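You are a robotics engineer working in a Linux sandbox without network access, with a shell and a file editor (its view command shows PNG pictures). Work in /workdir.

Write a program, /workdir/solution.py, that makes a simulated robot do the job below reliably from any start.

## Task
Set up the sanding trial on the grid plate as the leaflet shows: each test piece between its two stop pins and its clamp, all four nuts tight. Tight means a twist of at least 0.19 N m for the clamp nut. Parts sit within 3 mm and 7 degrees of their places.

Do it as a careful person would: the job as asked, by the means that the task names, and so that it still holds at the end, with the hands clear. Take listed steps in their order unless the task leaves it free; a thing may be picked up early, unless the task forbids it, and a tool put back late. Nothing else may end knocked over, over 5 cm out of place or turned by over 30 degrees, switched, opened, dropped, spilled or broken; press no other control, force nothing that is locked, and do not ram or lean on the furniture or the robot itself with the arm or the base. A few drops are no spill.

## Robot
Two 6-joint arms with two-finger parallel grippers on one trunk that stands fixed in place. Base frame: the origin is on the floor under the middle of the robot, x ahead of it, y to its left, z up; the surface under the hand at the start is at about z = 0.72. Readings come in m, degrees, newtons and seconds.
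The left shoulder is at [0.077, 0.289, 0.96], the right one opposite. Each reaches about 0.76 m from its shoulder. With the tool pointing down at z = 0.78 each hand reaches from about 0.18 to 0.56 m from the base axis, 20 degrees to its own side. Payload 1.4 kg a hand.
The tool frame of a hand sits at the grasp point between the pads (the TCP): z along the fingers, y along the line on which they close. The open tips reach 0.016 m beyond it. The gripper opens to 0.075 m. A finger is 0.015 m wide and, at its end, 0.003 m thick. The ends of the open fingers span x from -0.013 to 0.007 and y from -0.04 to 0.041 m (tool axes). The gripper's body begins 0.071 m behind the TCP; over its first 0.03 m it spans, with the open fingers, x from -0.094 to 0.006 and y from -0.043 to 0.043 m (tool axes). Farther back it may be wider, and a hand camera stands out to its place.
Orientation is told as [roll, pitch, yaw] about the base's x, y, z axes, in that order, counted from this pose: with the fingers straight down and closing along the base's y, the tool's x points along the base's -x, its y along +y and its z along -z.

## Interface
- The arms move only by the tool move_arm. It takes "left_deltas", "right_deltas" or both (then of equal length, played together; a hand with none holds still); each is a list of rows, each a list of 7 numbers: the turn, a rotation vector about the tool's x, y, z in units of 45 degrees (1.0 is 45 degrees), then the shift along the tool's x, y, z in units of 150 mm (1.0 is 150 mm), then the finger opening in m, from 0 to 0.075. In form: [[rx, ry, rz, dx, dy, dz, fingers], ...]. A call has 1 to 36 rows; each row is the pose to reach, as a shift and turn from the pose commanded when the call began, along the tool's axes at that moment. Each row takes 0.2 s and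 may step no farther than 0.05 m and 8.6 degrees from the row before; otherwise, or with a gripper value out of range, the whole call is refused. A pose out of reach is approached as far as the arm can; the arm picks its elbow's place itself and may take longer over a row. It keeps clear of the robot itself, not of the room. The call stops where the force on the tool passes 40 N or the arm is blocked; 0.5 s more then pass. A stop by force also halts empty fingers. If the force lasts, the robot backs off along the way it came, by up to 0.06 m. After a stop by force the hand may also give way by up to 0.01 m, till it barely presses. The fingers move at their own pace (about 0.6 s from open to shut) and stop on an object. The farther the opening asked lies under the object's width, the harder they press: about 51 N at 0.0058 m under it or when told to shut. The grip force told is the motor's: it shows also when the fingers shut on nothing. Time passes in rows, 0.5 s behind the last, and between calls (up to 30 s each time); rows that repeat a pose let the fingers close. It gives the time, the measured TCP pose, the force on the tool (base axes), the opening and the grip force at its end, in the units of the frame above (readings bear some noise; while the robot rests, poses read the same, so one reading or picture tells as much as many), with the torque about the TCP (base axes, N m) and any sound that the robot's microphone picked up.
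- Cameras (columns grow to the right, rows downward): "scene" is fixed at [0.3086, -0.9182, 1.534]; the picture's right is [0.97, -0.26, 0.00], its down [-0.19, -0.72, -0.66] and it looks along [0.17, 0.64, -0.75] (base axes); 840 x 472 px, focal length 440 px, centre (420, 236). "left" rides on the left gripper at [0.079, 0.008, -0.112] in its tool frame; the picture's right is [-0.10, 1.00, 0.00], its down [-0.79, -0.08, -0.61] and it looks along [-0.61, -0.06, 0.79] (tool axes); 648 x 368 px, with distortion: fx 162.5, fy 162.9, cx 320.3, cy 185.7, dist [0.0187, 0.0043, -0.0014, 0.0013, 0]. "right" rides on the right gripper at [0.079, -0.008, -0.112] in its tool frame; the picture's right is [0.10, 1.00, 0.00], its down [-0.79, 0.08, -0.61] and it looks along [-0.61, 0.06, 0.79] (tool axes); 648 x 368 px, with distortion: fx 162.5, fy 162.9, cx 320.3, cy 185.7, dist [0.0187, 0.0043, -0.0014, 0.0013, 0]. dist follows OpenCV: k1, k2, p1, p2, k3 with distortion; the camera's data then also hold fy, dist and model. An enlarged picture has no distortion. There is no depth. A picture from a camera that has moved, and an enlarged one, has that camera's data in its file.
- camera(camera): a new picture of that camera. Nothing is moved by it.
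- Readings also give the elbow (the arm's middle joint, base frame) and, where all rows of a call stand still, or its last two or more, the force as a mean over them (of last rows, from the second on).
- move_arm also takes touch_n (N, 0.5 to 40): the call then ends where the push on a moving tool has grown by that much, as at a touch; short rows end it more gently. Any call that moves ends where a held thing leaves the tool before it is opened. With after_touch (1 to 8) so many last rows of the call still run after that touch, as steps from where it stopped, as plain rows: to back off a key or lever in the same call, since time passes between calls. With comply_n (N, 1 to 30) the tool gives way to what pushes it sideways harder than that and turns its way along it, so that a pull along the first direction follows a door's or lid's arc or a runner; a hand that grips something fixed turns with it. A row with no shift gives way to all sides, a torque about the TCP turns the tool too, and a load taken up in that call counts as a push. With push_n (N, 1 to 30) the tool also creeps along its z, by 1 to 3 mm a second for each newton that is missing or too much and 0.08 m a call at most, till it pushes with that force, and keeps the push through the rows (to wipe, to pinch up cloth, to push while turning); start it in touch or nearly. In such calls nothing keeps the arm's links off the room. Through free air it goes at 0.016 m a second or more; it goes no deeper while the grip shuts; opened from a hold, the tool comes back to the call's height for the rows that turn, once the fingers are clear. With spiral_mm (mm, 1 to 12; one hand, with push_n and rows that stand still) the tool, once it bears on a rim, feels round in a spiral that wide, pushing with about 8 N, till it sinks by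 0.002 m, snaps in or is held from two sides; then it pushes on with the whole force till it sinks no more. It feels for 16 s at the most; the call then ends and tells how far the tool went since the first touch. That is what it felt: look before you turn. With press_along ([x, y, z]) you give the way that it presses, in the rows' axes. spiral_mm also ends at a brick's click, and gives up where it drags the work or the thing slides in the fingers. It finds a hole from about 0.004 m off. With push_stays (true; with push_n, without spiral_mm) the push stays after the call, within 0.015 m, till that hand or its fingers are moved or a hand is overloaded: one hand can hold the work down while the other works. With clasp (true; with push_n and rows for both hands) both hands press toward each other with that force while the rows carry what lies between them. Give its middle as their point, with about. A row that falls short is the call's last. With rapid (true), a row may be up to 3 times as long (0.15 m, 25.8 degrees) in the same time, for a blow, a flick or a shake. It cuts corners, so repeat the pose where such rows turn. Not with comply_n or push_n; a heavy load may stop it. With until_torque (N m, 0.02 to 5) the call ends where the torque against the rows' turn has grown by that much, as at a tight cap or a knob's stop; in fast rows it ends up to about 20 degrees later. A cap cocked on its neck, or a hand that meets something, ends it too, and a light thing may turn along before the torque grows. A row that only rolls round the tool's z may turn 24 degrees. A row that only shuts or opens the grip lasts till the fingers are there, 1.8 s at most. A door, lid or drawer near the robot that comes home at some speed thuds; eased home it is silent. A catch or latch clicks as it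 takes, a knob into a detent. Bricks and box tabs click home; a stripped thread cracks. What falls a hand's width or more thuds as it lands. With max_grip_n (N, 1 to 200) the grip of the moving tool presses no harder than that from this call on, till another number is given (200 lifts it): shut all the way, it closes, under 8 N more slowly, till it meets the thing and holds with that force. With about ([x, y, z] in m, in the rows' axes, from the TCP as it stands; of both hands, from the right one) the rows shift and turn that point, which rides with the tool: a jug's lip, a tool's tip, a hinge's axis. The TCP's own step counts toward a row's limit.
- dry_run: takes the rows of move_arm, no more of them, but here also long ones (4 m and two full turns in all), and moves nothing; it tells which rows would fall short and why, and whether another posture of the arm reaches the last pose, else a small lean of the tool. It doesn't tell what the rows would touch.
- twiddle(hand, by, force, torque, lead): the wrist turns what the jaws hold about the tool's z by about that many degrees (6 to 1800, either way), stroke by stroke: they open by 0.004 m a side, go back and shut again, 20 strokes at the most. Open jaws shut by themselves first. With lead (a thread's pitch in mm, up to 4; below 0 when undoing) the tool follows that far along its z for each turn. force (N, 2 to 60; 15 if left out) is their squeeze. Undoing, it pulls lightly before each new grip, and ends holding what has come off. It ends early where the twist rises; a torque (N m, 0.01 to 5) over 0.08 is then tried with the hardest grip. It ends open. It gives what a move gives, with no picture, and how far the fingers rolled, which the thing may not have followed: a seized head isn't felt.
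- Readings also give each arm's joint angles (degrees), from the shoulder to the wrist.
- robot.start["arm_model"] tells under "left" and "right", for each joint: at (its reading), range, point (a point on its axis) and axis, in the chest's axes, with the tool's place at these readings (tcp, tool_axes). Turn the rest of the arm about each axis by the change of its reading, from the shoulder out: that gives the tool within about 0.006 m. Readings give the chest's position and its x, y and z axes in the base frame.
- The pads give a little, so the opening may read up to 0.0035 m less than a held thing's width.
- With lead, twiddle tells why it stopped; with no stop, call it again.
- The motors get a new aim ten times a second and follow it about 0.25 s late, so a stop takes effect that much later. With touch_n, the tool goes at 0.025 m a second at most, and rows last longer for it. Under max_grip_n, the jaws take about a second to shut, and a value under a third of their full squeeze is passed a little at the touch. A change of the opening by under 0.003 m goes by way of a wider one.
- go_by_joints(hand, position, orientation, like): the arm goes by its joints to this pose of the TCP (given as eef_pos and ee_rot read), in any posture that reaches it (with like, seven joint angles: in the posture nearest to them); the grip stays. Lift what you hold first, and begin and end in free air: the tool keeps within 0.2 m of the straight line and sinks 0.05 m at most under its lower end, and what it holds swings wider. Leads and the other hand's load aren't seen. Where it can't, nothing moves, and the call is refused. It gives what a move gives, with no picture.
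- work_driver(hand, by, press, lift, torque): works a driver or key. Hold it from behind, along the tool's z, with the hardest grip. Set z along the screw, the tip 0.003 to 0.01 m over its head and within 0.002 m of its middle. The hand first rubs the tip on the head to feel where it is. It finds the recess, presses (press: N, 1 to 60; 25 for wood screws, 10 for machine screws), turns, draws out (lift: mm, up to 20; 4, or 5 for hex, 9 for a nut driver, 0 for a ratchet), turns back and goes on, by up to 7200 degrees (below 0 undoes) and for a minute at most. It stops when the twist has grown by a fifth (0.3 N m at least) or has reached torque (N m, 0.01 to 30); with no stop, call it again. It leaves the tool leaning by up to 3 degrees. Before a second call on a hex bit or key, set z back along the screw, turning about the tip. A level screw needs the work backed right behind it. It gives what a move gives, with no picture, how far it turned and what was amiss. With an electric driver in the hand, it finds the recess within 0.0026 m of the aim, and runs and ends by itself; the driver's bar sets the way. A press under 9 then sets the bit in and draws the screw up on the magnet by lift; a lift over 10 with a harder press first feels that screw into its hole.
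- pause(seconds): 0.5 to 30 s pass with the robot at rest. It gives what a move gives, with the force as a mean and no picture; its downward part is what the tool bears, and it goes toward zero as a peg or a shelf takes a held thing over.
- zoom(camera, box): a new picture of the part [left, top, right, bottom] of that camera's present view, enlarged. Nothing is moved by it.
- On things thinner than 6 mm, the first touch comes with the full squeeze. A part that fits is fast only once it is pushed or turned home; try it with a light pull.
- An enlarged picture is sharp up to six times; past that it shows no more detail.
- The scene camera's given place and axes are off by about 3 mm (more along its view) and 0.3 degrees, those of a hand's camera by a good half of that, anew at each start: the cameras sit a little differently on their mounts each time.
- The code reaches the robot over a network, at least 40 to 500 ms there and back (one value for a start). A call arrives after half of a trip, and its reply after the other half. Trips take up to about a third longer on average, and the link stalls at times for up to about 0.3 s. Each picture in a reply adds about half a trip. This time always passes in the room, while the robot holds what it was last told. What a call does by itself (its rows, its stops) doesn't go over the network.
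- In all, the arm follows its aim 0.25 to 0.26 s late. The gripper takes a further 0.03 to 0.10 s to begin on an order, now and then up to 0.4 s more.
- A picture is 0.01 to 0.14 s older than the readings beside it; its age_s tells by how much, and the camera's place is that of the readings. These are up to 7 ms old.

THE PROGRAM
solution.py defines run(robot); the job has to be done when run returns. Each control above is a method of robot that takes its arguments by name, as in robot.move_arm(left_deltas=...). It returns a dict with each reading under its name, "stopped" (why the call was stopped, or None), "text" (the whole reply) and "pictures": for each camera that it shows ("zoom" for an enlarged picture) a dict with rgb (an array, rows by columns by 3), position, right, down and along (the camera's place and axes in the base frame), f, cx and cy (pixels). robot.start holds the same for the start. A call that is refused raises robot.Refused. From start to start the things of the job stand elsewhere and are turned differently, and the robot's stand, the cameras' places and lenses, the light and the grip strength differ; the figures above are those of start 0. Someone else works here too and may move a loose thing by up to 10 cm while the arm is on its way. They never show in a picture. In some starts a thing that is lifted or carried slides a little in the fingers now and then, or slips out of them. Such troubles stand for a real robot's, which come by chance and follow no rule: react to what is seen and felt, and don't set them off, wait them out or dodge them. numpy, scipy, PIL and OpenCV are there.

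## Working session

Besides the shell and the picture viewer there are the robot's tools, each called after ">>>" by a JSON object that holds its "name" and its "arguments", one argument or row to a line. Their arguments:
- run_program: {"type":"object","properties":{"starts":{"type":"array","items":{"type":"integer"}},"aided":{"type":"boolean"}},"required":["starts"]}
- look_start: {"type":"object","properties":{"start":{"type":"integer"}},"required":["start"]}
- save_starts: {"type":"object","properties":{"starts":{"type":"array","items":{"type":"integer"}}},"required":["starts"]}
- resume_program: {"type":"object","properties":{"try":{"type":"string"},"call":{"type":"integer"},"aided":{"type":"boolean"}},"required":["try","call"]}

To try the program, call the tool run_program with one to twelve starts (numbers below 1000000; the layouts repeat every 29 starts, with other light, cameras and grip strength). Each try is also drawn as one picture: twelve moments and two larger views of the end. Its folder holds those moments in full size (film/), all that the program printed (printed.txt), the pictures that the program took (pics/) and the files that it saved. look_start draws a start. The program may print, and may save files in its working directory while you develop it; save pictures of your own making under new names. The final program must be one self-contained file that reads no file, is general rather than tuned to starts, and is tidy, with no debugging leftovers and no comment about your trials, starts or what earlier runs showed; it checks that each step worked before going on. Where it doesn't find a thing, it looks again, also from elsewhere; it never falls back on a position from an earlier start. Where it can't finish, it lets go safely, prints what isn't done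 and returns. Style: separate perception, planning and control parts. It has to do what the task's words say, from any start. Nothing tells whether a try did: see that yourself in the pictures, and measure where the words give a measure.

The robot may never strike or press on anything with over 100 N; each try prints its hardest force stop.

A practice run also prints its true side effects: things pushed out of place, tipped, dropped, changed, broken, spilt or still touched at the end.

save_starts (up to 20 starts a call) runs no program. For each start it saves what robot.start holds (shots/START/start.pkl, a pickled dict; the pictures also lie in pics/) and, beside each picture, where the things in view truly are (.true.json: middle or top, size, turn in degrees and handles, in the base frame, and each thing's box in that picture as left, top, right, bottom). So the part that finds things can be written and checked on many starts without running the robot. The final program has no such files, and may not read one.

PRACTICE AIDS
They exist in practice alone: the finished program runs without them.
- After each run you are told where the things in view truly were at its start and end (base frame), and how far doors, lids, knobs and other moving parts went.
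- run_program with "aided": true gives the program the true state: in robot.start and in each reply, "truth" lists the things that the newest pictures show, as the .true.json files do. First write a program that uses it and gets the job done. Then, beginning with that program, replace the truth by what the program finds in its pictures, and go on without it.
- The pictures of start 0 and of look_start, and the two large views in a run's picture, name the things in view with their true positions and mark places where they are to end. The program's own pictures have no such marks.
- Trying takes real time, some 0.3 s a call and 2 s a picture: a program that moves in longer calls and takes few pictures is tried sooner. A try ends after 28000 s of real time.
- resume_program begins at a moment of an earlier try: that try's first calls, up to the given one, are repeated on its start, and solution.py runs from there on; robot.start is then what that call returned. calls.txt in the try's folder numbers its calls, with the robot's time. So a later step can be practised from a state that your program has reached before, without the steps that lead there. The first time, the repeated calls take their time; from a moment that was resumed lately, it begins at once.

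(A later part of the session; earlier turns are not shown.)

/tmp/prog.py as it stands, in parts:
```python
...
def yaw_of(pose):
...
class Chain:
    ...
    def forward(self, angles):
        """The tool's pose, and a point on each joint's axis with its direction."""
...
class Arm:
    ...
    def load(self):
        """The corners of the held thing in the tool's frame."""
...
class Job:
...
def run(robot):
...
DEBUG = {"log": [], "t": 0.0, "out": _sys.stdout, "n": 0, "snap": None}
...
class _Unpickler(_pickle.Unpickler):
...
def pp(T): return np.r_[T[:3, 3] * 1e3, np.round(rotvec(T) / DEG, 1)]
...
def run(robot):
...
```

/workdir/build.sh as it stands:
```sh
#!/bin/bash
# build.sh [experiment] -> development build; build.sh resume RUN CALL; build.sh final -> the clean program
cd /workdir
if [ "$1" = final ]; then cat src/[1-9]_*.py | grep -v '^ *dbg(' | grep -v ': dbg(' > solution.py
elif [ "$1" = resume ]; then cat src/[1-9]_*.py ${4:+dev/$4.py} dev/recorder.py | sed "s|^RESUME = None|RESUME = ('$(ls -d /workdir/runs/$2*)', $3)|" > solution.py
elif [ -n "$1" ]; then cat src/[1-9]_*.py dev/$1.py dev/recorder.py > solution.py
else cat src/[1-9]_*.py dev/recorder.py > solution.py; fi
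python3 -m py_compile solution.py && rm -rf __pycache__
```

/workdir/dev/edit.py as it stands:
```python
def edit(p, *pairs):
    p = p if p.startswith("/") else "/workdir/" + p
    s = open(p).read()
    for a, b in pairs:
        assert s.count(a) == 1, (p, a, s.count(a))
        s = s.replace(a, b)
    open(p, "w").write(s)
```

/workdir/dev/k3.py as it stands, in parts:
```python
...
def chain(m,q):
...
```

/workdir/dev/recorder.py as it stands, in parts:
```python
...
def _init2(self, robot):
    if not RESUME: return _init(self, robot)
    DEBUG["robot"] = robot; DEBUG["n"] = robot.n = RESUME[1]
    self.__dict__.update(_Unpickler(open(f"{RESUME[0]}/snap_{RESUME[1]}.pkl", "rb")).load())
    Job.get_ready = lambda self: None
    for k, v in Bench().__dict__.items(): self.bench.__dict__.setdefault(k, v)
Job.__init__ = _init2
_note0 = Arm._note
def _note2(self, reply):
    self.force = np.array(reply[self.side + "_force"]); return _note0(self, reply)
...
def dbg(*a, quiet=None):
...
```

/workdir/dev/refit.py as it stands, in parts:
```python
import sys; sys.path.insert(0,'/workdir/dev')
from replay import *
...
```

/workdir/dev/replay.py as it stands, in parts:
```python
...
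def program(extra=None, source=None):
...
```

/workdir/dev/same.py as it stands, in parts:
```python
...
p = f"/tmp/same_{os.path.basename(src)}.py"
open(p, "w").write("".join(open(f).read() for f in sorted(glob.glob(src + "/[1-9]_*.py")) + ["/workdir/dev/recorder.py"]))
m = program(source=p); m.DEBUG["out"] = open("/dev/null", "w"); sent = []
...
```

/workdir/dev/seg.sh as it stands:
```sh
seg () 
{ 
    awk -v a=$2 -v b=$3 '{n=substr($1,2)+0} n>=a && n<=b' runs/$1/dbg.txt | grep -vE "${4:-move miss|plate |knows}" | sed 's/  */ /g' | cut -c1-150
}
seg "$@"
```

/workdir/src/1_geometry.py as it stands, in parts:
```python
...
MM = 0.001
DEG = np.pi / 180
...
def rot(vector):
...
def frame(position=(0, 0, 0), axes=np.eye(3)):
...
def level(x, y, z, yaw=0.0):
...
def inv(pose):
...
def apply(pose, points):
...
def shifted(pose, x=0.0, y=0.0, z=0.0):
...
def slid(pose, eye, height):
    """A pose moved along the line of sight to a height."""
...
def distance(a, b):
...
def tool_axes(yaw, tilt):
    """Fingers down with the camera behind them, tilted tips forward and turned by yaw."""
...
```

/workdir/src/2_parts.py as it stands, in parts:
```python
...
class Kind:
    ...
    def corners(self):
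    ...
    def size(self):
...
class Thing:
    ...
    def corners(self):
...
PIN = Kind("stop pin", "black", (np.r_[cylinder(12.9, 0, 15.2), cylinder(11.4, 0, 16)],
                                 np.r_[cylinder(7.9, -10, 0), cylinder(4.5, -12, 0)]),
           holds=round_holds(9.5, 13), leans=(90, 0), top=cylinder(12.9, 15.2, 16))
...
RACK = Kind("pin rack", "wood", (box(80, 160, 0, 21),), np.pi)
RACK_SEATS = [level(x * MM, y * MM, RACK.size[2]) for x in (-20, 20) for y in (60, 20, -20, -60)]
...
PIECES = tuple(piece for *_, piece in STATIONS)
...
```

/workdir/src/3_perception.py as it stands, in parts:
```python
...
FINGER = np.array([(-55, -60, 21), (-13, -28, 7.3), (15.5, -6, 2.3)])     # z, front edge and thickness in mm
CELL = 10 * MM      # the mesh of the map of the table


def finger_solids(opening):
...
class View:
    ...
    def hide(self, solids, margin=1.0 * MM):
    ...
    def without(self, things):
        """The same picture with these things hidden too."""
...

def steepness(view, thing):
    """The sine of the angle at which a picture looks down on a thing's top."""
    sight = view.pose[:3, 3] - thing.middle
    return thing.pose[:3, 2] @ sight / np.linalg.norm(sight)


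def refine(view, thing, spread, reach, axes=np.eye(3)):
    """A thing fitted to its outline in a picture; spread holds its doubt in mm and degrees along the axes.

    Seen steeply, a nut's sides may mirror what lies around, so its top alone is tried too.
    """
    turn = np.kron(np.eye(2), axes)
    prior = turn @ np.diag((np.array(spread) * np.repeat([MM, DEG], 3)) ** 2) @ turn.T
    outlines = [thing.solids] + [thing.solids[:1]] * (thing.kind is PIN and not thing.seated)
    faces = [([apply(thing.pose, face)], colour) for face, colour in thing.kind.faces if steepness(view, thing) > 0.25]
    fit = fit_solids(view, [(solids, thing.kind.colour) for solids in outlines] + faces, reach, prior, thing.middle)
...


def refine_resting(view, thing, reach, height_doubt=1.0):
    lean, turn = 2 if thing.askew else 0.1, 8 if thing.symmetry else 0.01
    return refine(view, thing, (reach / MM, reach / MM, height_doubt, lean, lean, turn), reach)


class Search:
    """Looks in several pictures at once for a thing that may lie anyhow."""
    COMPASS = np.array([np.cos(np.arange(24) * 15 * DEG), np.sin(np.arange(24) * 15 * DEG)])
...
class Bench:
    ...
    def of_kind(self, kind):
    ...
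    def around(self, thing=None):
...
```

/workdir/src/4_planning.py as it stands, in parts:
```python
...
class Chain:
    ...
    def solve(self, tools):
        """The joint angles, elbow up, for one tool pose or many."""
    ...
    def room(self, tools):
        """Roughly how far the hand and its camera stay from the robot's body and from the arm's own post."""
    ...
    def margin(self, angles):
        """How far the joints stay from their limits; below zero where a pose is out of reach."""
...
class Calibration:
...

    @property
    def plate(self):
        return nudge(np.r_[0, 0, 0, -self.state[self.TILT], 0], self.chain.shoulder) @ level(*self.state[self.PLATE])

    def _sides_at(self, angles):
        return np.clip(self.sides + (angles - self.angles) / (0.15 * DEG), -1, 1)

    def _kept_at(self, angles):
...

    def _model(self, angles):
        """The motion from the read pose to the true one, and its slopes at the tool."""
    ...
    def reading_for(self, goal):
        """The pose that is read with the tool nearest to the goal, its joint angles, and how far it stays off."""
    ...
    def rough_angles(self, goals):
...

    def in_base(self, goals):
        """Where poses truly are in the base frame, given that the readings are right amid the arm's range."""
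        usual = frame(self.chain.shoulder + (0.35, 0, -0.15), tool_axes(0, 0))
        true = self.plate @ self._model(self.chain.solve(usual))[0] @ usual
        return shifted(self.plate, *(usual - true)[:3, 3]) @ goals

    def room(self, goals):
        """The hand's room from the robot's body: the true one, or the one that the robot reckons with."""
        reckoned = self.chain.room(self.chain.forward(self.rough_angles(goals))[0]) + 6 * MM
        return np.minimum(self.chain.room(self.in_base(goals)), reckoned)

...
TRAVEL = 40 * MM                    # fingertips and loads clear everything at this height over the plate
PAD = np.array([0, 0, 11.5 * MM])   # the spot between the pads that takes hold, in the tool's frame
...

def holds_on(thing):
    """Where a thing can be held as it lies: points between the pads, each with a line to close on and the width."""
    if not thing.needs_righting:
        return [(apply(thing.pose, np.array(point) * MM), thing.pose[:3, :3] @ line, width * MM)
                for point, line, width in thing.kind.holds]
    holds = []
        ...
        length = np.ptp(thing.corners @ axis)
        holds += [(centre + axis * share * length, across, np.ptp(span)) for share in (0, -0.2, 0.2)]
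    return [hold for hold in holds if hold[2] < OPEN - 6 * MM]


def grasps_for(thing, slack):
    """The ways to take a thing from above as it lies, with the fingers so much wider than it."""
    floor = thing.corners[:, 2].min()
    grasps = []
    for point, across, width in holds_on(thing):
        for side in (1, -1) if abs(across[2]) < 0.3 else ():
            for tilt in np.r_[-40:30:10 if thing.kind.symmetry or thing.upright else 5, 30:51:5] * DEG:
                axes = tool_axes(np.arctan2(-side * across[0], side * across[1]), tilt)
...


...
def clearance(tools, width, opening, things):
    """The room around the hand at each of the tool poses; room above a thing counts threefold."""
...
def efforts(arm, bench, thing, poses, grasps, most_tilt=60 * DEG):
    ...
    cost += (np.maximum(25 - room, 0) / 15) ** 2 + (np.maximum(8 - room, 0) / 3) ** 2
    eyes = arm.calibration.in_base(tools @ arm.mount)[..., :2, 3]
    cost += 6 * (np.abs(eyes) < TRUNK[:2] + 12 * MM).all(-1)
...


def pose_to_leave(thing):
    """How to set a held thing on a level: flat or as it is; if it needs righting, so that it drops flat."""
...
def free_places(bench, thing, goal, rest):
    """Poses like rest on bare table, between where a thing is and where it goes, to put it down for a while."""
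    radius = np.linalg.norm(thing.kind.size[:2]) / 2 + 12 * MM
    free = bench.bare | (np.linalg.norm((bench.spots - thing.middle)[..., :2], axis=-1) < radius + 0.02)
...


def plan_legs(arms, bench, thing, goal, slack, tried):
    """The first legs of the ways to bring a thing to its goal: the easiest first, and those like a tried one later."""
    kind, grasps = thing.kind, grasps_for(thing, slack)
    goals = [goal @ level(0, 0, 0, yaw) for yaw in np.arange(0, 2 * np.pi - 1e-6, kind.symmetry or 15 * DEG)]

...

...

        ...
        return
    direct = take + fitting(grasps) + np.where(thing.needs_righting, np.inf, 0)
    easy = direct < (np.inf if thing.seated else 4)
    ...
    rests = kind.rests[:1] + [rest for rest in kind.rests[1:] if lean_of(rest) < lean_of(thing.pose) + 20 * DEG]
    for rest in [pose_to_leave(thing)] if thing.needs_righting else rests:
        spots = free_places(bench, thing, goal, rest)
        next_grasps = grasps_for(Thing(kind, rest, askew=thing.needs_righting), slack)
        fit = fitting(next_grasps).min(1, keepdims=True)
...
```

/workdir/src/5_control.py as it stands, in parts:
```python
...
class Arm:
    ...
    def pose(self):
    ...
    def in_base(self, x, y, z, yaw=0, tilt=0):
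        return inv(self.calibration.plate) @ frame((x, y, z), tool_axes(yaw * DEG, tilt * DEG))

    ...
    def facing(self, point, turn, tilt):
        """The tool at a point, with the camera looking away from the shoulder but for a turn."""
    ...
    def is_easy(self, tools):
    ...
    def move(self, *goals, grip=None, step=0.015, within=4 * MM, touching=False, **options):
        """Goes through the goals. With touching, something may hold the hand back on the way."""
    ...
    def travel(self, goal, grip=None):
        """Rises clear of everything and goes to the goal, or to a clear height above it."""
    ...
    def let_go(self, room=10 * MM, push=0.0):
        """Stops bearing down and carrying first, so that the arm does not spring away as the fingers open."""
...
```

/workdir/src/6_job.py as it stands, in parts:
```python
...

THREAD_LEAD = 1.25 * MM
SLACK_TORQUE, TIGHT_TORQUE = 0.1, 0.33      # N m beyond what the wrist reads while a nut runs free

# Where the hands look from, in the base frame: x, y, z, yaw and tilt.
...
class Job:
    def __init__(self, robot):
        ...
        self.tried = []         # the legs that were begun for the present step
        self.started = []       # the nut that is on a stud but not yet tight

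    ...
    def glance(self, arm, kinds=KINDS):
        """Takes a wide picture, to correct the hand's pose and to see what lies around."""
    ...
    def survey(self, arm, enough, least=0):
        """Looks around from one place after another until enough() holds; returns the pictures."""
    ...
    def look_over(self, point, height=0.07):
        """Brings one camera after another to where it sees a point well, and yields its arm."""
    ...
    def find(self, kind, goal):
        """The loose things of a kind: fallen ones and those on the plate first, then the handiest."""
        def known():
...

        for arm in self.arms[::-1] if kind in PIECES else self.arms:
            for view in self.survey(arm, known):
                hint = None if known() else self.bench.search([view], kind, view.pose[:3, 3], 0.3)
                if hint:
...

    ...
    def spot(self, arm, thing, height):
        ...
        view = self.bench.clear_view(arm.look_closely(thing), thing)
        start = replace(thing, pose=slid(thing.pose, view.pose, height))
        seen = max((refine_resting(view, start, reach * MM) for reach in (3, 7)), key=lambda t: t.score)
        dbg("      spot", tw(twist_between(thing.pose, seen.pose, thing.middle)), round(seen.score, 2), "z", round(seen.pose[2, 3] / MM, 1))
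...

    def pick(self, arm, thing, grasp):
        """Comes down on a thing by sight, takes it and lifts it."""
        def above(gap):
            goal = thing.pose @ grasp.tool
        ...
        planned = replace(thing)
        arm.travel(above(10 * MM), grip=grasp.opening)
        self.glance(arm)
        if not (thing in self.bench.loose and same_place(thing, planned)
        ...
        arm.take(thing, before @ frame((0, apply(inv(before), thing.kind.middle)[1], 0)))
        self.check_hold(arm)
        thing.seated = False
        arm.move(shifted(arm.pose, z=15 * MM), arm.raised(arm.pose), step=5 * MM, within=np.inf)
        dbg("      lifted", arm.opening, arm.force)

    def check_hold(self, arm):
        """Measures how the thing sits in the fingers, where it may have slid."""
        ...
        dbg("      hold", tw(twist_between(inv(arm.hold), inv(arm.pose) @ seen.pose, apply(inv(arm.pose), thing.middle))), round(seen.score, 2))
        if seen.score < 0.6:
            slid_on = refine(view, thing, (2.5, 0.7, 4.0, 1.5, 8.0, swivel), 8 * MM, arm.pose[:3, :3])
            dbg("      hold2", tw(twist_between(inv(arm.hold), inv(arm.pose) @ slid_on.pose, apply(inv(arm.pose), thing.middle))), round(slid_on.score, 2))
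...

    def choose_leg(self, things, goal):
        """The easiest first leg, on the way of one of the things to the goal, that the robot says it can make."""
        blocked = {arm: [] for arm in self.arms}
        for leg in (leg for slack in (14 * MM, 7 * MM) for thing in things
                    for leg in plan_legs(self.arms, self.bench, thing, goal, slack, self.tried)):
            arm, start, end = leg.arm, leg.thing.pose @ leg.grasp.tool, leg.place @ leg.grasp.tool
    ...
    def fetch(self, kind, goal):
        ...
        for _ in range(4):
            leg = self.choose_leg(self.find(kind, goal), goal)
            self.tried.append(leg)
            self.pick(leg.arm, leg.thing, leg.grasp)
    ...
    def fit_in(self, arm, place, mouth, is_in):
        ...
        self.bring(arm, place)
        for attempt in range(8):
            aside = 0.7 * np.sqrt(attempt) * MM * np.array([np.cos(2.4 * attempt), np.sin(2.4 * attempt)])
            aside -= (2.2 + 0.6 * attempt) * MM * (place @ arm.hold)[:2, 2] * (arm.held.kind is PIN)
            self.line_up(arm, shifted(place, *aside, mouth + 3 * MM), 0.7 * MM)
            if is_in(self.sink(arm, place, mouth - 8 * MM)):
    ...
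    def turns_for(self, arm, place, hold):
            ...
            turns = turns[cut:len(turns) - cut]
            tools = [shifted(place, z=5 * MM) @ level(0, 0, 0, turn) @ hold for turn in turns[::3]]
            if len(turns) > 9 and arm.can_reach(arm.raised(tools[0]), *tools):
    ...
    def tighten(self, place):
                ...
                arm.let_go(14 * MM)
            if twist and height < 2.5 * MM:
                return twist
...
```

View /workdir/shots/27/pics/000_scene.png

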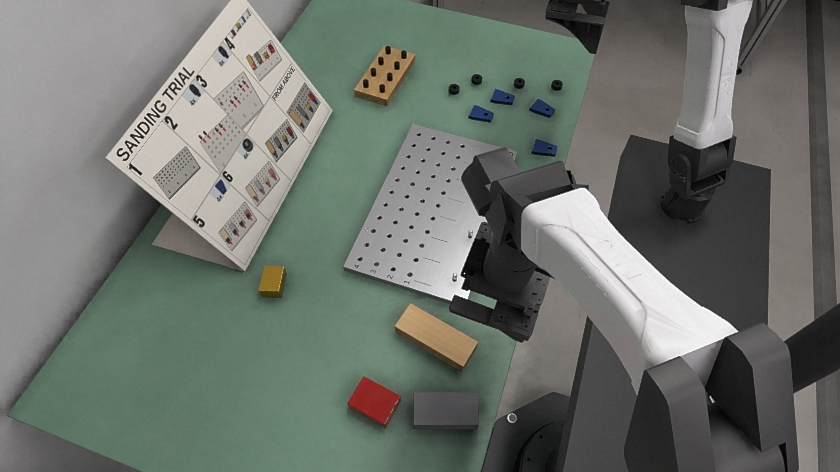

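```bash
cd /workdir; cat > /tmp/e2.py <<'EOF'
import sys; sys.path.insert(0,'/workdir/dev')
from edit import edit
edit("src/4_planning.py",
('''    def in_base(self, goals):
        """Where poses truly are in the base frame, given that the readings are right amid the arm's range."""
        usual = frame(self.chain.shoulder + (0.35, 0, -0.15), tool_axes(0, 0))
        true = self.plate @ self._model(self.chain.solve(usual))[0] @ usual
        return shifted(self.plate, *(usual - true)[:3, 3]) @ goals
''', '''    @property
    def to_base(self):
        """The plate's pose in the base frame, moved so that the readings are right amid the arm's range."""
        usual = frame(self.chain.shoulder + (0.35, 0, -0.15), tool_axes(0, 0))
        true = self.plate @ self._model(self.chain.solve(usual))[0] @ usual
        return shifted(self.plate, *(usual - true)[:3, 3])
'''),
("self.chain.room(self.in_base(goals))", "self.chain.room(self.to_base @ goals)"),
("arm.calibration.in_base(tools @ arm.mount)[..., :2, 3]", "(arm.calibration.to_base @ tools @ arm.mount)[..., :2, 3]"),
("radius = np.linalg.norm(thing.kind.size[:2]) / 2 + 12 * MM", "radius = np.linalg.norm(thing.kind.size[:2]) / 2 + (32 if thing.kind is PIN else 12) * MM"),
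)
edit("src/5_control.py",
("return inv(self.calibration.plate) @ frame((x, y, z), tool_axes(yaw * DEG, tilt * DEG))", "return inv(self.calibration.to_base) @ frame((x, y, z), tool_axes(yaw * DEG, tilt * DEG))"),
)
EOF
python3 /tmp/e2.py; bash dev/seg.sh 042_start27 160 215 "plate|knows" | cut -c1-220 | head -70; grep -n "move miss" runs/042_start25/dbg.txt | awk '{print}' | tail -5
```

```text
#161 384s move miss [ 1.4 -1.13 1.7 0.07 -0.32 -0.15] way 36 [ 0.5 0.2 -1.4]
#163 384s measured stop pin [ 0.06 0.13 0.12 0.03 -0. 0. ] 0.82
#163 384s STEP stop pin A
#163 384s leg right final cost 2.2 tilts [40, 40] yaws -18 15 width 13 27
#166 390s move miss [ 2.26 -1.19 -1.66 -0.19 -0.42 0. ] way 472 [ 1.7 -0.1 0.8]
#168 390s spot [ 1.52 -0.54 -1.12 0.01 -0. -0. ] 0.84 z 3.4
#169 392s move miss [-2.2 1.29 -1.07 0.32 0.47 0.01] way 14 [-1. 1.5 0.1]
#170 392s spot [-0.27 -0.13 0.05 0.01 -0.01 -0. ] 0.83 z 3.4
#171 394s move miss [-1.46 1.03 0.35 0.22 0.4 -0.06] way 18 [ 6.9 -2.7 -0.8]
#171 394s settle [ 1.53 -1.03 -0.45 -0.2 -0.4 0.05] [ 6.9 -2.7 -0.8]
#172 395s move miss [-1.46 2.63 -4.05 0.22 0.4 0.04] way 2 [-16.3 7.4 1.8]
#172 395s settle [ 2.02 -1.6 3.92 -0.2 -0.4 0.05] [-16.3 7.4 1.8]
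#173 396s move miss [ 0.19 -0.79 2.75 0.03 -0.17 -0.07] way 5 [-4.3 3. 0.8]
#173 396s settle [-0.29 0.67 -2.66 -0.04 0.17 0.07] [-4.3 3. 0.8]
#174 398s move miss [ 1.05 0.06 2.54 -0.17 -0.1 0.14] way 3 [-1.2 0.6 0. ]
#174 398s settle [-0.78 0.74 -2.45 0.16 0.1 -0.08] [-1.2 0.6 0. ]
#175 398s spot [-1.15 0.09 0.36 -0.02 -0.03 0. ] 0.89 z 3.8
#176 399s closed 0.0114 [ 2. 0.1 -0.6]
#177 399s hold [-3.15 -0.21 -0.69 0.71 -0.24 -0.56] 0.9
#178 403s move miss [ 3.32 -0.69 11.9 -0.5 -1.09 0.06] way 48 [-3.1 1.6 -0.7]
#178 403s lifted 0.0114 [-3.1 1.6 -0.7]
#179 406s move miss [-2.81 -1.26 -4.36 0.36 0.87 -0.25] way 446 [ 9.2 4.5 -3.3]
#181 406s hold [ 0.46 0.07 -0.74 -0.52 0.53 0.64] 0.88
#182 409s move miss [-0.83 0.96 0.1 0.11 0.35 0.18] way 27 [-0.1 -0.3 1. ]
#183 409s line up 7 [ 0.3 -0.44 -7.68 -0.11 -0.26 -0.07] [-0.1 -0.3 1. ]
#184 411s move miss [-0.39 0.68 -0.85 -0.03 -0.08 -0.02] way 5 [ 5.2 1.6 -1.7]
#185 411s line up 3 [ 0.46 -0.55 -1.55 0.02 0.02 0.01] [ 5.2 1.6 -1.7]
#186 414s move miss [ 0.76 -0.85 -0.16 -0.12 -0.15 -0.04] way 13 [ 0.1 -0.1 0.2]
#186 414s sink 4 [-1.16 -0.32 3.81 -0.13 -0.16 -0. ] [ 0.1 -0.1 0.2]
#187 415s move miss [ 0.3 0.36 3.06 0.02 -0.11 -0.02] way 7 [-1.5 -0.5 3.3]
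#187 415s sink -3 [-0.74 -0.14 -0.03 -0.12 -0.27 -0.04] [-1.5 -0.5 3.3]
#190 420s move miss [ 0.48 -0.45 0.22 -0.02 0.05 -0.02] way 38 [-0.4 0.2 -1.6]
#192 420s measured stop pin [ 0.13 0.07 0.3 0.05 0.01 -0. ] 0.74
#192 420s STEP stop pin B
#192 420s leg right final cost 3.0 tilts [50, 50] yaws -18 -15 width 13 27
#195 425s move miss [ 1.59 0.71 1.84 0.06 -0.23 0.33] way 419 [0.6 0.7 0.9]
#197 425s spot [ 3.56 -1.04 -1.53 0.02 -0. 0. ] 0.76 z 2.9
#198 427s move miss [-3.26 0.38 -6.31 0.04 0.61 -0.2 ] way 18 [-4.1 1.7 0.7]
#199 427s spot [-1.1 0.36 0.15 0. -0.03 0. ] 0.93 z 3.1
#200 429s move miss [ 1.7 -0.78 0.19 -0.05 -0.18 -0.17] way 13 [ 2.5 -0.4 1.8]
#200 429s settle [-1.75 0.8 -0.07 0.08 0.17 0.16] [ 2.5 -0.4 1.8]
#201 430s move miss [ 0.85 -1.13 1.99 -0.02 -0.09 -0.16] way 2 [ 5.6 -1.3 -1.1]
#201 430s settle [-1.02 0.74 -1.89 0.04 0.08 0.11] [ 5.6 -1.3 -1.1]
#202 431s move miss [ 0.5 -0.57 2.89 -0.19 -0.03 0.01] way 2 [-1.6 -0.2 -1.2]
#202 431s settle [-0.52 0.63 -2.81 0.16 0.04 0. ] [-1.6 -0.2 -1.2]
#203 432s move miss [ 0.04 0.83 -1.11 0.07 -0.01 0.12] way 3 [-2. -0.1 0.2]
#203 432s settle [ 0.09 -0.46 1.13 -0.07 0.02 -0.08] [-2. -0.1 0.2]
#204 432s spot [ 7.33 -1.35 -1.27 0.05 0.04 -0. ] 0.78 z 1.8
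#205 434s closed 0.0114 [-3.7 1.4 0.7]
#206 434s hold [-0.06 0.22 0.87 0.15 1.47 -0.17] 0.9
#207 438s move miss [ 2.01 0.87 2.68 -0.03 -0.28 0.09] way 51 [-0.8 0.3 -1.8]
#207 438s lifted 0.0114 [-0.8 0.3 -1.8]
#208 441s move miss [-0.06 0.14 -0.05 -0.09 0.06 -0.06] way 386 [ 2.5 0.4 -0.9]
#210 441s hold [ 0.38 -0.06 -0.61 -0.03 2.5 0.05] 0.8
#211 444s move miss [-1.11 -0.37 -0.31 0.14 0.19 0.13] way 31 [-0.1 -0.1 1.2]
#212 444s line up 7 [ 1.45 0.22 -6.32 -0.1 -0.26 -0.15] [-0.1 -0.1 1.2]
#213 446s move miss [-0.62 -0.45 0.73 0.03 0.05 0.16] way 4 [-1.5 -0.6 0.8]
#214 446s line up 3 [ 0.88 0.43 -3.16 -0.02 -0.13 -0.15] [-1.5 -0.6 0.8]
#215 447s move miss [ 1.49 0.03 1.31 0.17 -0.4 -0.23] way 4 [-2.7 -1.7 -0.4]
2931:#1402 2202s          move miss [-2.84 -0.61  1.7   0.05  0.32  0.38] way 279 [-1.9 -1.4  0.9]
2935:#1405 2205s          move miss [ 0.72  0.68 -1.23 -0.19 -0.24 -0.31] way 90 [ 2.2  1.7 -0.9]
2939:#1408 2208s          move miss [ 0.47  0.05 -0.11  0.04 -0.31  0.25] way 89 [-0.4  1.4  1.1]
2943:#1411 2210s          move miss [-0.37  1.12 -2.09  0.21  0.34 -0.16] way 89 [-7.3  2.9  0.5]
2947:#1414 2214s          move miss [ 0.37 -1.57  2.52 -0.44 -0.06  0.04] way 181 [-0.8  1.  -1.4]
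```

```bash
cd /workdir; cat > /tmp/n23.py <<'EOF'
import sys; sys.path.insert(0,'/workdir/dev')
from replay import *
import subprocess
subprocess.run(["./build.sh"], cwd="/workdir")
m = program(); np.set_printoptions(precision=2, suppress=True, linewidth=200)
from prog import *
m.DEBUG["robot"] = None
d, things, goal = m._Unpickler(open(f"/tmp/state_042_start{sys.argv[1]}.pkl", "rb")).load()
job = Job.__new__(Job); job.__dict__.update(d)
for arm in job.arms:
    c = arm.chain
    c.hinges = np.zeros((6, 4, 4)); c.hinges[:, :3, :3] = np.cross(np.eye(3), c.axes[:, None]); c.hinges[:, :3, 3] = np.cross(c.points, c.axes)
    print(arm.side, "plate", m.pp(arm.calibration.plate), m.pp(arm.calibration.to_base), "shoulder", arm.shoulder, np.abs(c.forward(arm.angles)[0] - arm.read).max())
for t in things: print("thing", t.kind.name, m.pp(t.pose), t.askew, t.upright, t.seated)
for t in job.bench.loose + job.bench.placed: print("   ", t.kind.name, t.middle * 1e3, round(yaw_of(t.pose) / DEG))
EOF
python3 /tmp/n23.py 23; python3 /tmp/n23.py 24 | head -12
```

```text
right plate [ 401.59 -301.96  732.27   -0.2     0.9    -0.1 ] [ 415.66 -299.21  738.2    -0.2     0.9    -0.1 ] shoulder [-0.34  0.    0.18] 3.021263642535507e-05
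left plate [ 419.77 -296.27  731.17   -0.      0.9     0.4 ] [ 420.86 -299.92  738.04   -0.      0.9     0.4 ] shoulder [-0.36  0.6   0.18] 7.762901424695004e-06
thing stop pin [ -11.92 -201.25   -9.55 -112.3    26.9   112.3 ] False False False
    beech test piece [-97.88 271.74  -1.97] -2
    primed test piece [-66.04 391.    -2.  ] 16
    brass test piece [ 68.74 261.36  -2.02] 24
    lacquered test piece [178.51 260.45  -2.03] 165
    pin rack [ 168.19 -301.15   -5.5 ] 16
    clamp [ -45.4  -322.81  -11.06] 40
    clamp [-136.13 -229.7   -11.02] 10
    clamp [ -54.84 -243.49  -10.96] -93
    clamp [-144.01 -311.57  -11.  ] 32
    nut [-138.72 -457.55   -8.19] 0
    nut [ -98.25 -409.42   -8.2 ] 0
    nut [  53.78 -290.37   -8.2 ] 0
    nut [  67.79 -362.3    -8.21] 0
    stop pin [ -13.7  -200.34   -9.55] 153
    stop pin [ 96.55 159.56   1.97] 0
    stop pin [ 95.99 128.1    1.46] 0
    stop pin [64.35 63.55  2.15] 0
    stop pin [64.25 32.06  2.23] 0
    stop pin [  0.13 -31.87   2.3 ] 0
    stop pin [  0.26 -64.59   2.29] 0
    stop pin [  32.25 -127.87    2.  ] 0
right plate [ 465.22 -153.62  726.68    0.      1.4    -0.1 ] [ 465.43 -148.9   736.16    0.      1.4    -0.1 ] shoulder [-0.41 -0.15  0.18] 2.3080335487687086e-05
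left plate [ 442.54 -162.91  737.27   -0.3     0.6    -1.4 ] [ 456.   -151.06  740.59   -0.3     0.6    -1.4 ] shoulder [-0.4   0.45  0.18] 5.8035519322885594e-05
thing brass test piece [236.57 129.77 -15.98   0.     0.    35.1 ] False True False
    lacquered test piece [ 46.65 378.7   -2.06] 39
    brass test piece [236.57 129.77  -1.98] 35
    clamp [-160.97 -216.08  -10.97] 16
    nut [-167.15 -448.69   -8.21] 0
    nut [ -97.34 -421.66   -8.2 ] 0
    clamp [-104.16 -354.28  -10.99] -26
    pin rack [ 185.49 -303.08   -5.55] 171
    clamp [   9.53 -328.17  -10.99] 59
    clamp [ -11.15 -219.77  -10.98] 2
```

```bash
cd /workdir; cat > /tmp/e3.py <<'EOF'
import sys; sys.path.insert(0,'/workdir/dev')
from edit import edit
edit("src/3_perception.py",
('''def refine_resting(view, thing, reach, height_doubt=1.0):
    lean, turn = 2 if thing.askew else 0.1, 8 if thing.symmetry else 0.01
    return refine(view, thing, (reach / MM, reach / MM, height_doubt, lean, lean, turn), reach)
''', '''def refine_resting(view, thing, reach, height_doubt=1.0):
    """A thing fitted as it rests on a level. A flat line of sight tells little of how far off it is."""
    lean, turn = 2 if thing.askew else 0.1, 8 if thing.symmetry else 0.01
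    x, y, _ = thing.middle - view.pose[:3, 3]
    shifts = (1, reach / MM, 2) if steepness(view, thing, (0, 0, 1)) < FLAT else (reach / MM, reach / MM, height_doubt)
    return refine(view, thing, (*shifts, lean, lean, turn), reach, rot((0, 0, np.arctan2(y, x))))
'''),
('''def steepness(view, thing):
    """The sine of the angle at which a picture looks down on a thing's top."""
    sight = view.pose[:3, 3] - thing.middle
    return thing.pose[:3, 2] @ sight / np.linalg.norm(sight)
''', '''def steepness(view, thing, up=None):
    """The sine of the angle at which a picture looks down on a thing: on its top, unless another way is up."""
    sight = view.pose[:3, 3] - thing.middle
    return sight @ (up or thing.pose[:3, 2]) / np.linalg.norm(sight)
'''),
('''    Seen steeply, a nut's sides may mirror what lies around, so its top alone is tried too.
    """
''', '''    Seen flatly, a pin's top glares, so it is left out. Seen steeply, a nut's sides may mirror what lies
    around, so its top alone is tried too.
    """
    if thing.kind is PIN and thing.upright and steepness(view, thing) < FLAT:
        view = view.without([])
        view.hide([apply(thing.pose, PIN.top)])
'''),
('''CELL = 10 * MM      # the mesh of the map of the table
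''', '''CELL = 10 * MM      # the mesh of the map of the table
FLAT = 0.42         # the sine of the steepest line of sight that counts as flat
'''),
)
edit("src/4_planning.py",
('''def holds_on(thing):
    """Where a thing can be held as it lies: points between the pads, each with a line to close on and the width."""
    if not thing.needs_righting:
''', '''def holds_on(thing, makeshift):
    """Where a thing can be held as it lies: points between the pads, each with a line to close on and the width.

    Makeshift holds only serve to take it to where it can be had better.
    """
    if not makeshift:
'''),
('''        holds += [(centre + axis * share * length, across, np.ptp(span)) for share in (0, -0.2, 0.2)]
''', '''        holds += [(centre + axis * share * length + (0, 0, rise * np.ptp(thing.corners[:, 2])), across, np.ptp(span))
                  for share in (0, -0.25, 0.25) for rise in ((0,) if thing.askew else (0, 0.2))]
'''),
('''def grasps_for(thing, slack):''', '''def grasps_for(thing, slack, makeshift):'''),
('''in holds_on(thing):''', '''in holds_on(thing, makeshift):'''),
('''30:51:5] * DEG:''', '''30:51 + 5 * makeshift:5] * DEG:'''),
('''def plan_legs(arms, bench, thing, goal, slack, tried):''', '''def plan_legs(arms, bench, thing, goal, slack, makeshift, tried):'''),
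('''    kind, grasps = thing.kind, grasps_for(thing, slack)
''', '''    makeshift = makeshift or thing.needs_righting
    kind, grasps = thing.kind, grasps_for(thing, slack, makeshift)
'''),
('''np.where(thing.needs_righting, np.inf, 0)''', '''np.where(makeshift, np.inf, 0)'''),
('''    for rest in [pose_to_leave(thing)] if thing.needs_righting else rests:''', '''    for rest in [pose_to_leave(thing)] if makeshift else rests:'''),
('''grasps_for(Thing(kind, rest, askew=thing.needs_righting), slack)''', '''grasps_for(Thing(kind, rest, askew=thing.needs_righting), slack, thing.needs_righting)'''),
)
edit("src/6_job.py",
('''        for leg in (leg for slack in (14 * MM, 7 * MM) for thing in things
                    for leg in plan_legs(self.arms, self.bench, thing, goal, slack, self.tried)):''',
'''        for leg in (leg for makeshift in (False, True) for slack in (14 * MM, 7 * MM) for thing in things
                    for leg in plan_legs(self.arms, self.bench, thing, goal, slack, makeshift, self.tried)):'''),
('''        start = replace(thing, pose=slid(thing.pose, view.pose, height))
''', '''        is_flat = steepness(view, thing, (0, 0, 1)) < FLAT
        start = thing if is_flat else replace(thing, pose=slid(thing.pose, view.pose, height))
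'''),
('''    def pick(self, arm, thing, grasp):
        """Comes down on a thing by sight, takes it and lifts it."""
''', '''    def grip(self, arm, thing, grasp):
        """Comes down on a thing by sight and takes hold; a tilted hand first looks from higher up."""
'''),
('''        arm.travel(above(10 * MM), grip=grasp.opening)
''', '''        tilt = np.arcsin(-(thing.pose @ grasp.tool)[2, 0])
        arm.travel(above(np.interp(tilt / DEG, (30, 50), (10, 70)) * MM), grip=grasp.opening)
'''),
('''        self.check_hold(arm)
        thing.seated = False
''', '''        self.check_hold(arm)

    def pick(self, arm, thing, grasp):
        self.grip(arm, thing, grasp)
        thing.seated = False
'''),
('''        if seen.score < 0.6:
            slid_on''', '''        if seen.score < 0.6 and not thing.seated:
            slid_on'''),
('''    def choose_leg(self, things, goal):''', '''    def draw_rack(self, pins, goal):
        """Draws the rack a little nearer, by one of its pins, if others stand beyond reach."""
        def in_reach(point):
            return any(arm.is_easy(arm.facing(point, 0, 50 * DEG)) for arm in self.arms)

        for rack in self.bench.of_kind(RACK):
            far = [seat for seat in rack.pose @ RACK_SEATS if not in_reach(seat[:3, 3])]
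            handles = [pin for pin in pins if pin.seated and in_reach(pin.pose[:3, 3])]
            if far and handles and not self.rack_drawn:
                handles.sort(key=lambda pin: distance(pin.pose, np.mean(far, 0)))
                leg = self.choose_leg(handles, goal)
                arm, way = leg.arm, (leg.arm.shoulder - leg.thing.middle)[:2]
                pull = RACK_PULL * way / np.linalg.norm(way)
                self.grip(arm, leg.thing, leg.grasp)
                self.rack_drawn, rack.pose = True, shifted(rack.pose, *pull)
                self.bench.loose = [thing for thing in self.bench.loose if not thing.seated]
                try:
                    arm.move(shifted(arm.pose, *pull, -2 * MM), step=3 * MM, touching=True)
                    dbg("      drawn", pp(arm.pose), arm.force)
                finally:
                    arm.let_go(14 * MM)
                return True
        return False

    def choose_leg(self, things, goal):'''),
('''            leg = self.choose_leg(self.find(kind, goal), goal)
''', '''            things = self.find(kind, goal)
            if kind is PIN and self.draw_rack(things, goal):
                continue
            leg = self.choose_leg(things, goal)
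'''),
('''        self.started = []       # the nut''', '''        self.rack_drawn = False
        self.started = []       # the nut'''),
('''THREAD_LEAD = 1.25 * MM
''', '''THREAD_LEAD = 1.25 * MM
RACK_PULL = 42 * MM                         # the rack counts as in its place within 50 mm
'''),
('''        for arm in self.arms[::-1] if kind in PIECES else self.arms:
            for view in self.survey(arm, known):
''', '''        def look_into_rack():
            for rack in self.bench.of_kind(RACK) if kind is PIN and not known() else ():
                for arm in self.look_over(rack.middle):
                    self.glance(arm)
                    if known():
                        return

        look_into_rack()
        for arm in self.arms[::-1] if kind in PIECES else self.arms:
            views = self.survey(arm, known)
            look_into_rack()
            for view in views:
'''),
('''            if twist and height < 2.5 * MM:''', '''            if twist and height < 1.5 * MM:'''),
('''            tools = [shifted(place, z=5 * MM) @ level''', '''            tools = [shifted(place, x=-4 * MM, z=5 * MM) @ level'''),
('''        for attempt in range(8):
            aside = 0.7 * np.sqrt(attempt) * MM * np.array([np.cos(2.4 * attempt), np.sin(2.4 * attempt)])
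            aside -= (2.2 + 0.6 * attempt) * MM * (place @ arm.hold)[:2, 2] * (arm.held.kind is PIN)
''', '''        for attempt, short in enumerate((2.2, 4, -1, 7, -4, 3, 10, -7)):
            aside = 0.7 * np.sqrt(attempt) * MM * np.array([np.cos(2.4 * attempt), np.sin(2.4 * attempt)])
            aside -= short * MM * (place @ arm.hold)[:2, 2] * (arm.held.kind is PIN)
'''),
)
edit("dev/recorder.py", ('''    Job.get_ready = lambda self: None
''', '''    Job.get_ready = lambda self: None
    self.__dict__.setdefault("rack_drawn", False)
    for c in (self.right.chain, self.left.chain):
        c.hinges = np.zeros((6, 4, 4)); c.hinges[:, :3, :3] = np.cross(np.eye(3), c.axes[:, None]); c.hinges[:, :3, 3] = np.cross(c.points, c.axes)
'''))
EOF
python3 /tmp/e3.py; cat >> /tmp/n23.py <<'EOF'
import time
for makeshift in (False, True):
  for slack in (0.014, 0.007):
    t0 = time.time()
    for k, leg in zip(range(4), plan_legs(job.arms, job.bench, things[0], goal, slack, makeshift, [])):
        a = leg.arm.calibration.rough_angles(things[0].pose @ leg.grasp.tool) / DEG
        print(makeshift, slack, *m.DEBUG["quiet"], a, apply(leg.grasp.tool, PAD) * 1e3)
    print("   ", makeshift, slack, round(time.time() - t0, 1), "s")
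EOF
python3 /tmp/n23.py 23 | grep -v "^    [a-z]"; python3 /tmp/n23.py 24 | grep -v "^    [a-z]"; grep -h "stroke 0\." runs/04[12]*/dbg.txt | awk '{print $5}' | sort -n | uniq -c
```

```text
right plate [ 401.59 -301.96  732.27   -0.2     0.9    -0.1 ] [ 415.66 -299.21  738.2    -0.2     0.9    -0.1 ] shoulder [-0.34  0.    0.18] 3.021263642535507e-05
left plate [ 419.77 -296.27  731.17   -0.      0.9     0.4 ] [ 420.86 -299.92  738.04   -0.      0.9     0.4 ] shoulder [-0.36  0.6   0.18] 7.762901424695004e-06
thing stop pin [ -11.92 -201.25   -9.55 -112.3    26.9   112.3 ] False False False
    False 0.014 0.0 s
    False 0.007 0.0 s
True 0.014       leg right [  21.78 -240.91   -9.55 -112.3    26.9   112.3 ] cost 8.6 tilts [-10, -10] yaws -117 -117 width 28 42 [-42.74  48.03  97.52  35.35  79.77  73.42] [-1.02  3.22  2.  ]
True 0.014       leg right [  21.78 -240.91   -9.55 -112.3    26.9   112.3 ] cost 8.6 tilts [-10, -10] yaws -117 -117 width 28 42 [-42.74  47.8   97.5   35.59  79.77  73.42] [-2.58  3.22  2.  ]
True 0.014       leg right [  22.   -239.89   -9.55  125.7     3.4  -125.7 ] cost 8.6 tilts [-10, -10] yaws -117 -87 width 28 42 [-42.74  48.03  97.52  35.35  79.77  73.42] [-1.02  3.22  2.  ]
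True 0.014       leg right [  22.   -239.89   -9.55  125.7     3.4  -125.7 ] cost 8.6 tilts [-10, -10] yaws -117 -87 width 28 42 [-42.74  47.8   97.5   35.59  79.77  73.42] [-2.58  3.22  2.  ]
    True 0.014 1.0 s
True 0.007       leg right [  21.78 -240.91   -9.55 -112.3    26.9   112.3 ] cost 7.0 tilts [-5, -5] yaws -27 -27 width 13 20 [-30.99  57.72  76.7   48.89  89.61  -4.57] [-0.56 -0.   -5.  ]
True 0.007       leg right [  21.78 -240.91   -9.55 -112.3    26.9   112.3 ] cost 7.0 tilts [-5, -5] yaws -27 -27 width 13 20 [-30.98  57.47  76.67  49.17  89.6   -4.57] [-2.58 -0.   -5.  ]
True 0.007       leg right [  21.78 -240.91   -9.55 -112.3    26.9   112.3 ] cost 7.0 tilts [0, 0] yaws -27 -27 width 13 20 [-31.11  52.85  85.35  40.13  89.28  -4.76] [-0.05 -0.   -5.  ]
True 0.007       leg right [  21.78 -240.91   -9.55 -112.3    26.9   112.3 ] cost 7.1 tilts [0, 0] yaws -27 -27 width 13 20 [-31.11  52.53  85.3   40.5   89.28  -4.76] [-2.58 -0.   -5.  ]
    True 0.007 1.3 s
right plate [ 465.22 -153.62  726.68    0.      1.4    -0.1 ] [ 465.43 -148.9   736.16    0.      1.4    -0.1 ] shoulder [-0.41 -0.15  0.18] 2.3080335487687086e-05
left plate [ 442.54 -162.91  737.27   -0.3     0.6    -1.4 ] [ 456.   -151.06  740.59   -0.3     0.6    -1.4 ] shoulder [-0.4   0.45  0.18] 5.8035519322885594e-05
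thing brass test piece [236.57 129.77 -15.98   0.     0.    35.1 ] False True False
    False 0.014 0.0 s
    False 0.007 0.0 s
    True 0.014 0.0 s
    True 0.007 0.0 s
      2 0.0
      1 0.1
      1 0.4
      1 0.5
      1 1.0
```

```bash
cd /workdir; head -14 /tmp/n23.py > /tmp/n24.py; cat >> /tmp/n24.py <<'EOF'
thing = things[0]
grasps = grasps_for(thing, 0.014, True)
for arm in job.arms:
    rows = []
    for g in grasps:
        T = thing.pose @ g.tool
        a = arm.calibration.rough_angles(T); 
        r = shifted(T, z=TRAVEL + 0.016); ar = arm.calibration.rough_angles(r)
        cl = clearance(T[None], g.width, g.opening, job.bench.around(thing))[0]
        rd = arm.calibration.reading_for(T)
        rows.append((a[2] / DEG, arm.side, round(np.arcsin(-T[2, 0]) / DEG), round(yaw_of(T) / DEG), np.round(a / DEG), round(arm.chain.margin(a) / DEG, 1), round(arm.chain.margin(ar) / DEG, 1), round(cl * 1e3, 1), np.round(apply(g.tool, PAD) * 1e3), round(rd[1][2] / DEG, 1), round(rd[2] * 1e3, 1)))
    for r in sorted(rows, key=lambda r: -r[0])[:12]: print(*r[1:])
    print(arm.calibration.state[arm.calibration.ZERO] / DEG, apply(arm.calibration.to_base, thing.middle))
EOF
python3 /tmp/n24.py 24; grep -h "stroke 0\.\|stroke 1\." runs/0[34]*/dbg.txt | awk '{print $5}' | sort -n | uniq -c | tr '\n' ';'; grep -h " stroke " runs/041_start25/dbg.txt | cut -c1-150 | head -40
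```

```text
right plate [ 465.22 -153.62  726.68    0.      1.4    -0.1 ] [ 465.43 -148.9   736.16    0.      1.4    -0.1 ] shoulder [-0.41 -0.15  0.18] 2.3080335487687086e-05
left plate [ 442.54 -162.91  737.27   -0.3     0.6    -1.4 ] [ 456.   -151.06  740.59   -0.3     0.6    -1.4 ] shoulder [-0.4   0.45  0.18] 5.8035519322885594e-05
thing brass test piece [236.57 129.77 -15.98   0.     0.    35.1 ] False True False
right -40 -145 [ 20.  79.  52.  13.  81. 172.] -53.9 -53.9 7.5 [-9.  0. 20.] 52.6 39.9
right -40 -145 [ 20.  79.  51.  12.  81. 172.] -53.9 -53.9 -3.7 [-9.  0. 14.] 52.1 39.9
right -40 -145 [ 21.  81.  46.  16.  81. 172.] -54.1 -54.1 7.6 [-0.  0. 20.] 46.4 40.1
right -40 -145 [ 21.  82.  45.  16.  81. 172.] -54.1 -54.1 -3.7 [-0.  0. 14.] 45.9 40.1
right 55 35 [21. 81. 43.  4. 79. -5.] 22.0 23.0 -9.7 [-9.  0. 20.] 42.3 0.1
right 55 35 [21. 82. 43.  4. 79. -5.] 21.5 23.2 -9.7 [-9.  0. 14.] 41.9 0.1
right -40 -145 [ 21.  85.  38.  20.  81. 172.] -54.3 -54.3 6.9 [ 9.  0. 20.] 38.9 40.2
right -40 -145 [ 21.  86.  37.  20.  81. 172.] -54.3 -54.3 -3.7 [ 9.  0. 14.] 38.3 40.2
right 55 35 [21. 85. 34.  9. 79. -4.] 13.1 14.5 -9.7 [-0.  0. 20.] 33.3 0.1
right 55 35 [21. 86. 33.  8. 79. -4.] 12.5 14.7 -9.7 [-0.  0. 14.] 32.7 0.1
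right 50 35 [21. 89. 23. 21. 80. -5.] 2.1 0.9 1.0 [-9.  0. 20.] 21.7 0.5
right 50 35 [21. 90. 22. 21. 80. -5.] 1.3 1.8 1.0 [-9.  0. 14.] 21.7 0.8
[-0.59  0.56  0.24 -1.74 -0.81 -3.36] [ 0.7  -0.02  0.73]
left -40 125 [ 21.  90.  25.  28.  71. 152.] -34.1 -34.0 23.1 [-0. 13. 20.] 24.0 25.7
left -40 125 [ 21.  91.  24.  28.  71. 152.] -34.1 -34.0 21.3 [-0. 13. 14.] 22.4 25.7
left -40 35 [19. 90. 22. 94. 62. 45.] -5.6 -9.6 21.3 [-0.  0. 14.] 21.7 273.0
left -30 35 [20. 88. 22. 87. 69. 50.] 0.5 -3.4 22.6 [-0.  0. 14.] 21.7 269.0
left -20 35 [21. 86. 22. 82. 77. 54.] 0.5 0.5 24.6 [ 0. -0. 14.] 21.7 246.5
left -10 35 [23. 85. 22. 77. 85. 57.] 0.5 0.5 27.1 [-0.  0. 14.] 21.7 223.1
left 0 35 [25. 84. 22. 72. 93. 59.] 0.5 0.5 30.0 [-0.  0. 14.] 21.7 200.4
left 10 35 [ 27.  83.  22.  68. 102.  61.] 0.5 0.5 27.1 [-0. -0. 14.] 21.7 178.5
left 20 35 [ 30.  83.  22.  64. 111.  62.] 0.5 0.5 24.6 [-0.  0. 14.] 21.7 157.9
left 30 35 [ 32.  84.  22.  59. 120.  63.] 0.5 0.5 22.6 [-0.  0. 14.] 21.7 138.9
left 35 35 [ 33.  84.  22.  56. 125.  63.] 0.5 0.5 21.9 [-0.  0. 14.] 21.7 130.1
left 40 35 [ 34.  85.  22.  54. 130.  63.] 0.5 0.5 21.3 [-0.  0. 14.] 21.7 121.8
[ 0.27  0.36  0.22  2.13 -3.56 -0.29] [ 0.7  -0.03  0.74]
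     30 0.0;      3 0.1;      5 0.2;      1 0.3;      5 0.4;      2 0.5;      3 0.6;      1 1.0;grep: runs/041_start25/dbg.txt: No such file or directory
```

```bash
cd /workdir; cat > /tmp/e4.py <<'EOF'
import sys; sys.path.insert(0,'/workdir/dev')
from edit import edit
edit("src/4_planning.py",
('''        holds += [(centre + axis * share * length + (0, 0, rise * np.ptp(thing.corners[:, 2])), across, np.ptp(span))
                  for share in (0, -0.25, 0.25) for rise in ((0,) if thing.askew else (0, 0.2))]
''', '''        shifts = [(0, 0), (-0.2, 0), (0.2, 0)] + [(-0.36, 0.28), (0.36, 0.28)] * (thing.upright and not thing.seated)
        holds += [(centre + axis * share * length + (0, 0, rise * thing.kind.size[2]), across, np.ptp(span))
                  for share, rise in shifts]
'''),
('''    floor = thing.corners[:, 2].min()
    grasps = []
''', '''    floor = thing.corners[:, 2].min()
    tilts = np.r_[-40:30:10 if thing.kind.symmetry or thing.upright else 5, 30:51:5, [52, 54] * makeshift]
    grasps = []
'''),
('''            for tilt in np.r_[-40:30:10 if thing.kind.symmetry or thing.upright else 5, 30:51 + 5 * makeshift:5] * DEG:
''', '''            for tilt in tilts * DEG:
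'''),
)
EOF
python3 /tmp/e4.py; python3 /tmp/n24.py 24 | grep "^right [45]"; python3 /tmp/n23.py 24 | grep -v "^    [a-z]"; ls runs/041_start25/; grep -a " stroke " runs/041_start25/printed.txt | head -3
```

```text
right 54 35 [21. 80. 44.  5. 79. -5.] 22.9 23.4 -6.7 [-13.   0.  22.] 43.2 0.1
right 52 35 [21. 82. 38. 11. 79. -5.] 17.3 17.3 -3.1 [-13.   0.  22.] 37.3 0.1
right 54 35 [21. 83. 38.  7. 79. -5.] 17.2 18.7 -9.7 [-7.  0. 14.] 37.4 0.1
right 52 35 [21. 86. 31. 14. 79. -5.] 10.0 11.2 -9.7 [-7.  0. 14.] 29.8 0.1
right 50 35 [21. 85. 31. 18. 80. -6.] 9.6 8.6 -3.0 [-13.   0.  22.] 29.1 0.1
right 54 35 [21. 88. 29. 12. 79. -5.] 8.4 10.7 -9.7 [-0.  0. 14.] 28.4 0.1
right plate [ 465.22 -153.62  726.68    0.      1.4    -0.1 ] [ 465.43 -148.9   736.16    0.      1.4    -0.1 ] shoulder [-0.41 -0.15  0.18] 2.3080335487687086e-05
left plate [ 442.54 -162.91  737.27   -0.3     0.6    -1.4 ] [ 456.   -151.06  740.59   -0.3     0.6    -1.4 ] shoulder [-0.4   0.45  0.18] 5.8035519322885594e-05
thing brass test piece [236.57 129.77 -15.98   0.     0.    35.1 ] False True False
    False 0.014 0.0 s
    False 0.007 0.0 s
    True 0.014 0.0 s
    True 0.007 0.0 s
calls.txt
film
film.png
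pics
printed.txt
solution.py
```

```bash
cd /workdir; cat >> /tmp/n24.py <<'EOF'
print("-----")
arm = job.right
for g in grasps:
    T = thing.pose @ g.tool
    if round(yaw_of(T) / DEG) == 35 and np.arcsin(-T[2, 0]) > 49 * DEG and apply(g.tool, PAD)[0] < -0.01:
        print(round(np.arcsin(-T[2, 0]) / DEG), "cam", apply(T, np.array([(69, 0, -120), (89, 0, -104), (103, -21, -122), (103, 21, -122)]) * MM).round(3).tolist())
        for o in job.bench.around(thing):
            c = clearance(T[None], g.width, g.opening, [o])[0]
            if c < 0.012: print("     ", o.kind.name, o.middle * 1e3, round(c * 1e3, 1))
EOF
python3 /tmp/n24.py 24 | sed -n '/-----/,$p'; cat runs/041_start25/printed.txt | head -20
```

```text
-----
50 cam [[0.107, 0.039, 0.038], [0.107, 0.039, 0.012], [0.1, 0.008, 0.013], [0.076, 0.043, 0.013]]
      stop pin [64.14 64.06  2.02] 6.2
      stop pin [64.37 32.01  2.14] -3.0
      primed test piece [ 7.19 47.15 13.88] 9.2
52 cam [[0.106, 0.038, 0.032], [0.107, 0.039, 0.007], [0.1, 0.008, 0.007], [0.076, 0.043, 0.007]]
      grid plate [ 4.  0. -8.] 11.0
      stop pin [64.14 64.06  2.02] 6.3
      stop pin [64.37 32.01  2.14] -3.1
      primed test piece [ 7.19 47.15 13.88] 9.1
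54 cam [[0.106, 0.038, 0.027], [0.107, 0.039, 0.002], [0.1, 0.008, 0.001], [0.076, 0.043, 0.001]]
      grid plate [ 4.  0. -8.] -6.7
      stop pin [64.14 64.06  2.02] 6.3
      stop pin [64.37 32.01  2.14] -3.0
      primed test piece [ 7.19 47.15 13.88] 9.1
The nut at A is tightened to 0.66 N m
Stopped: the nut slipped out of the fingers
Not done: nut at B
Not done: nut at C
Not done: nut at D
```

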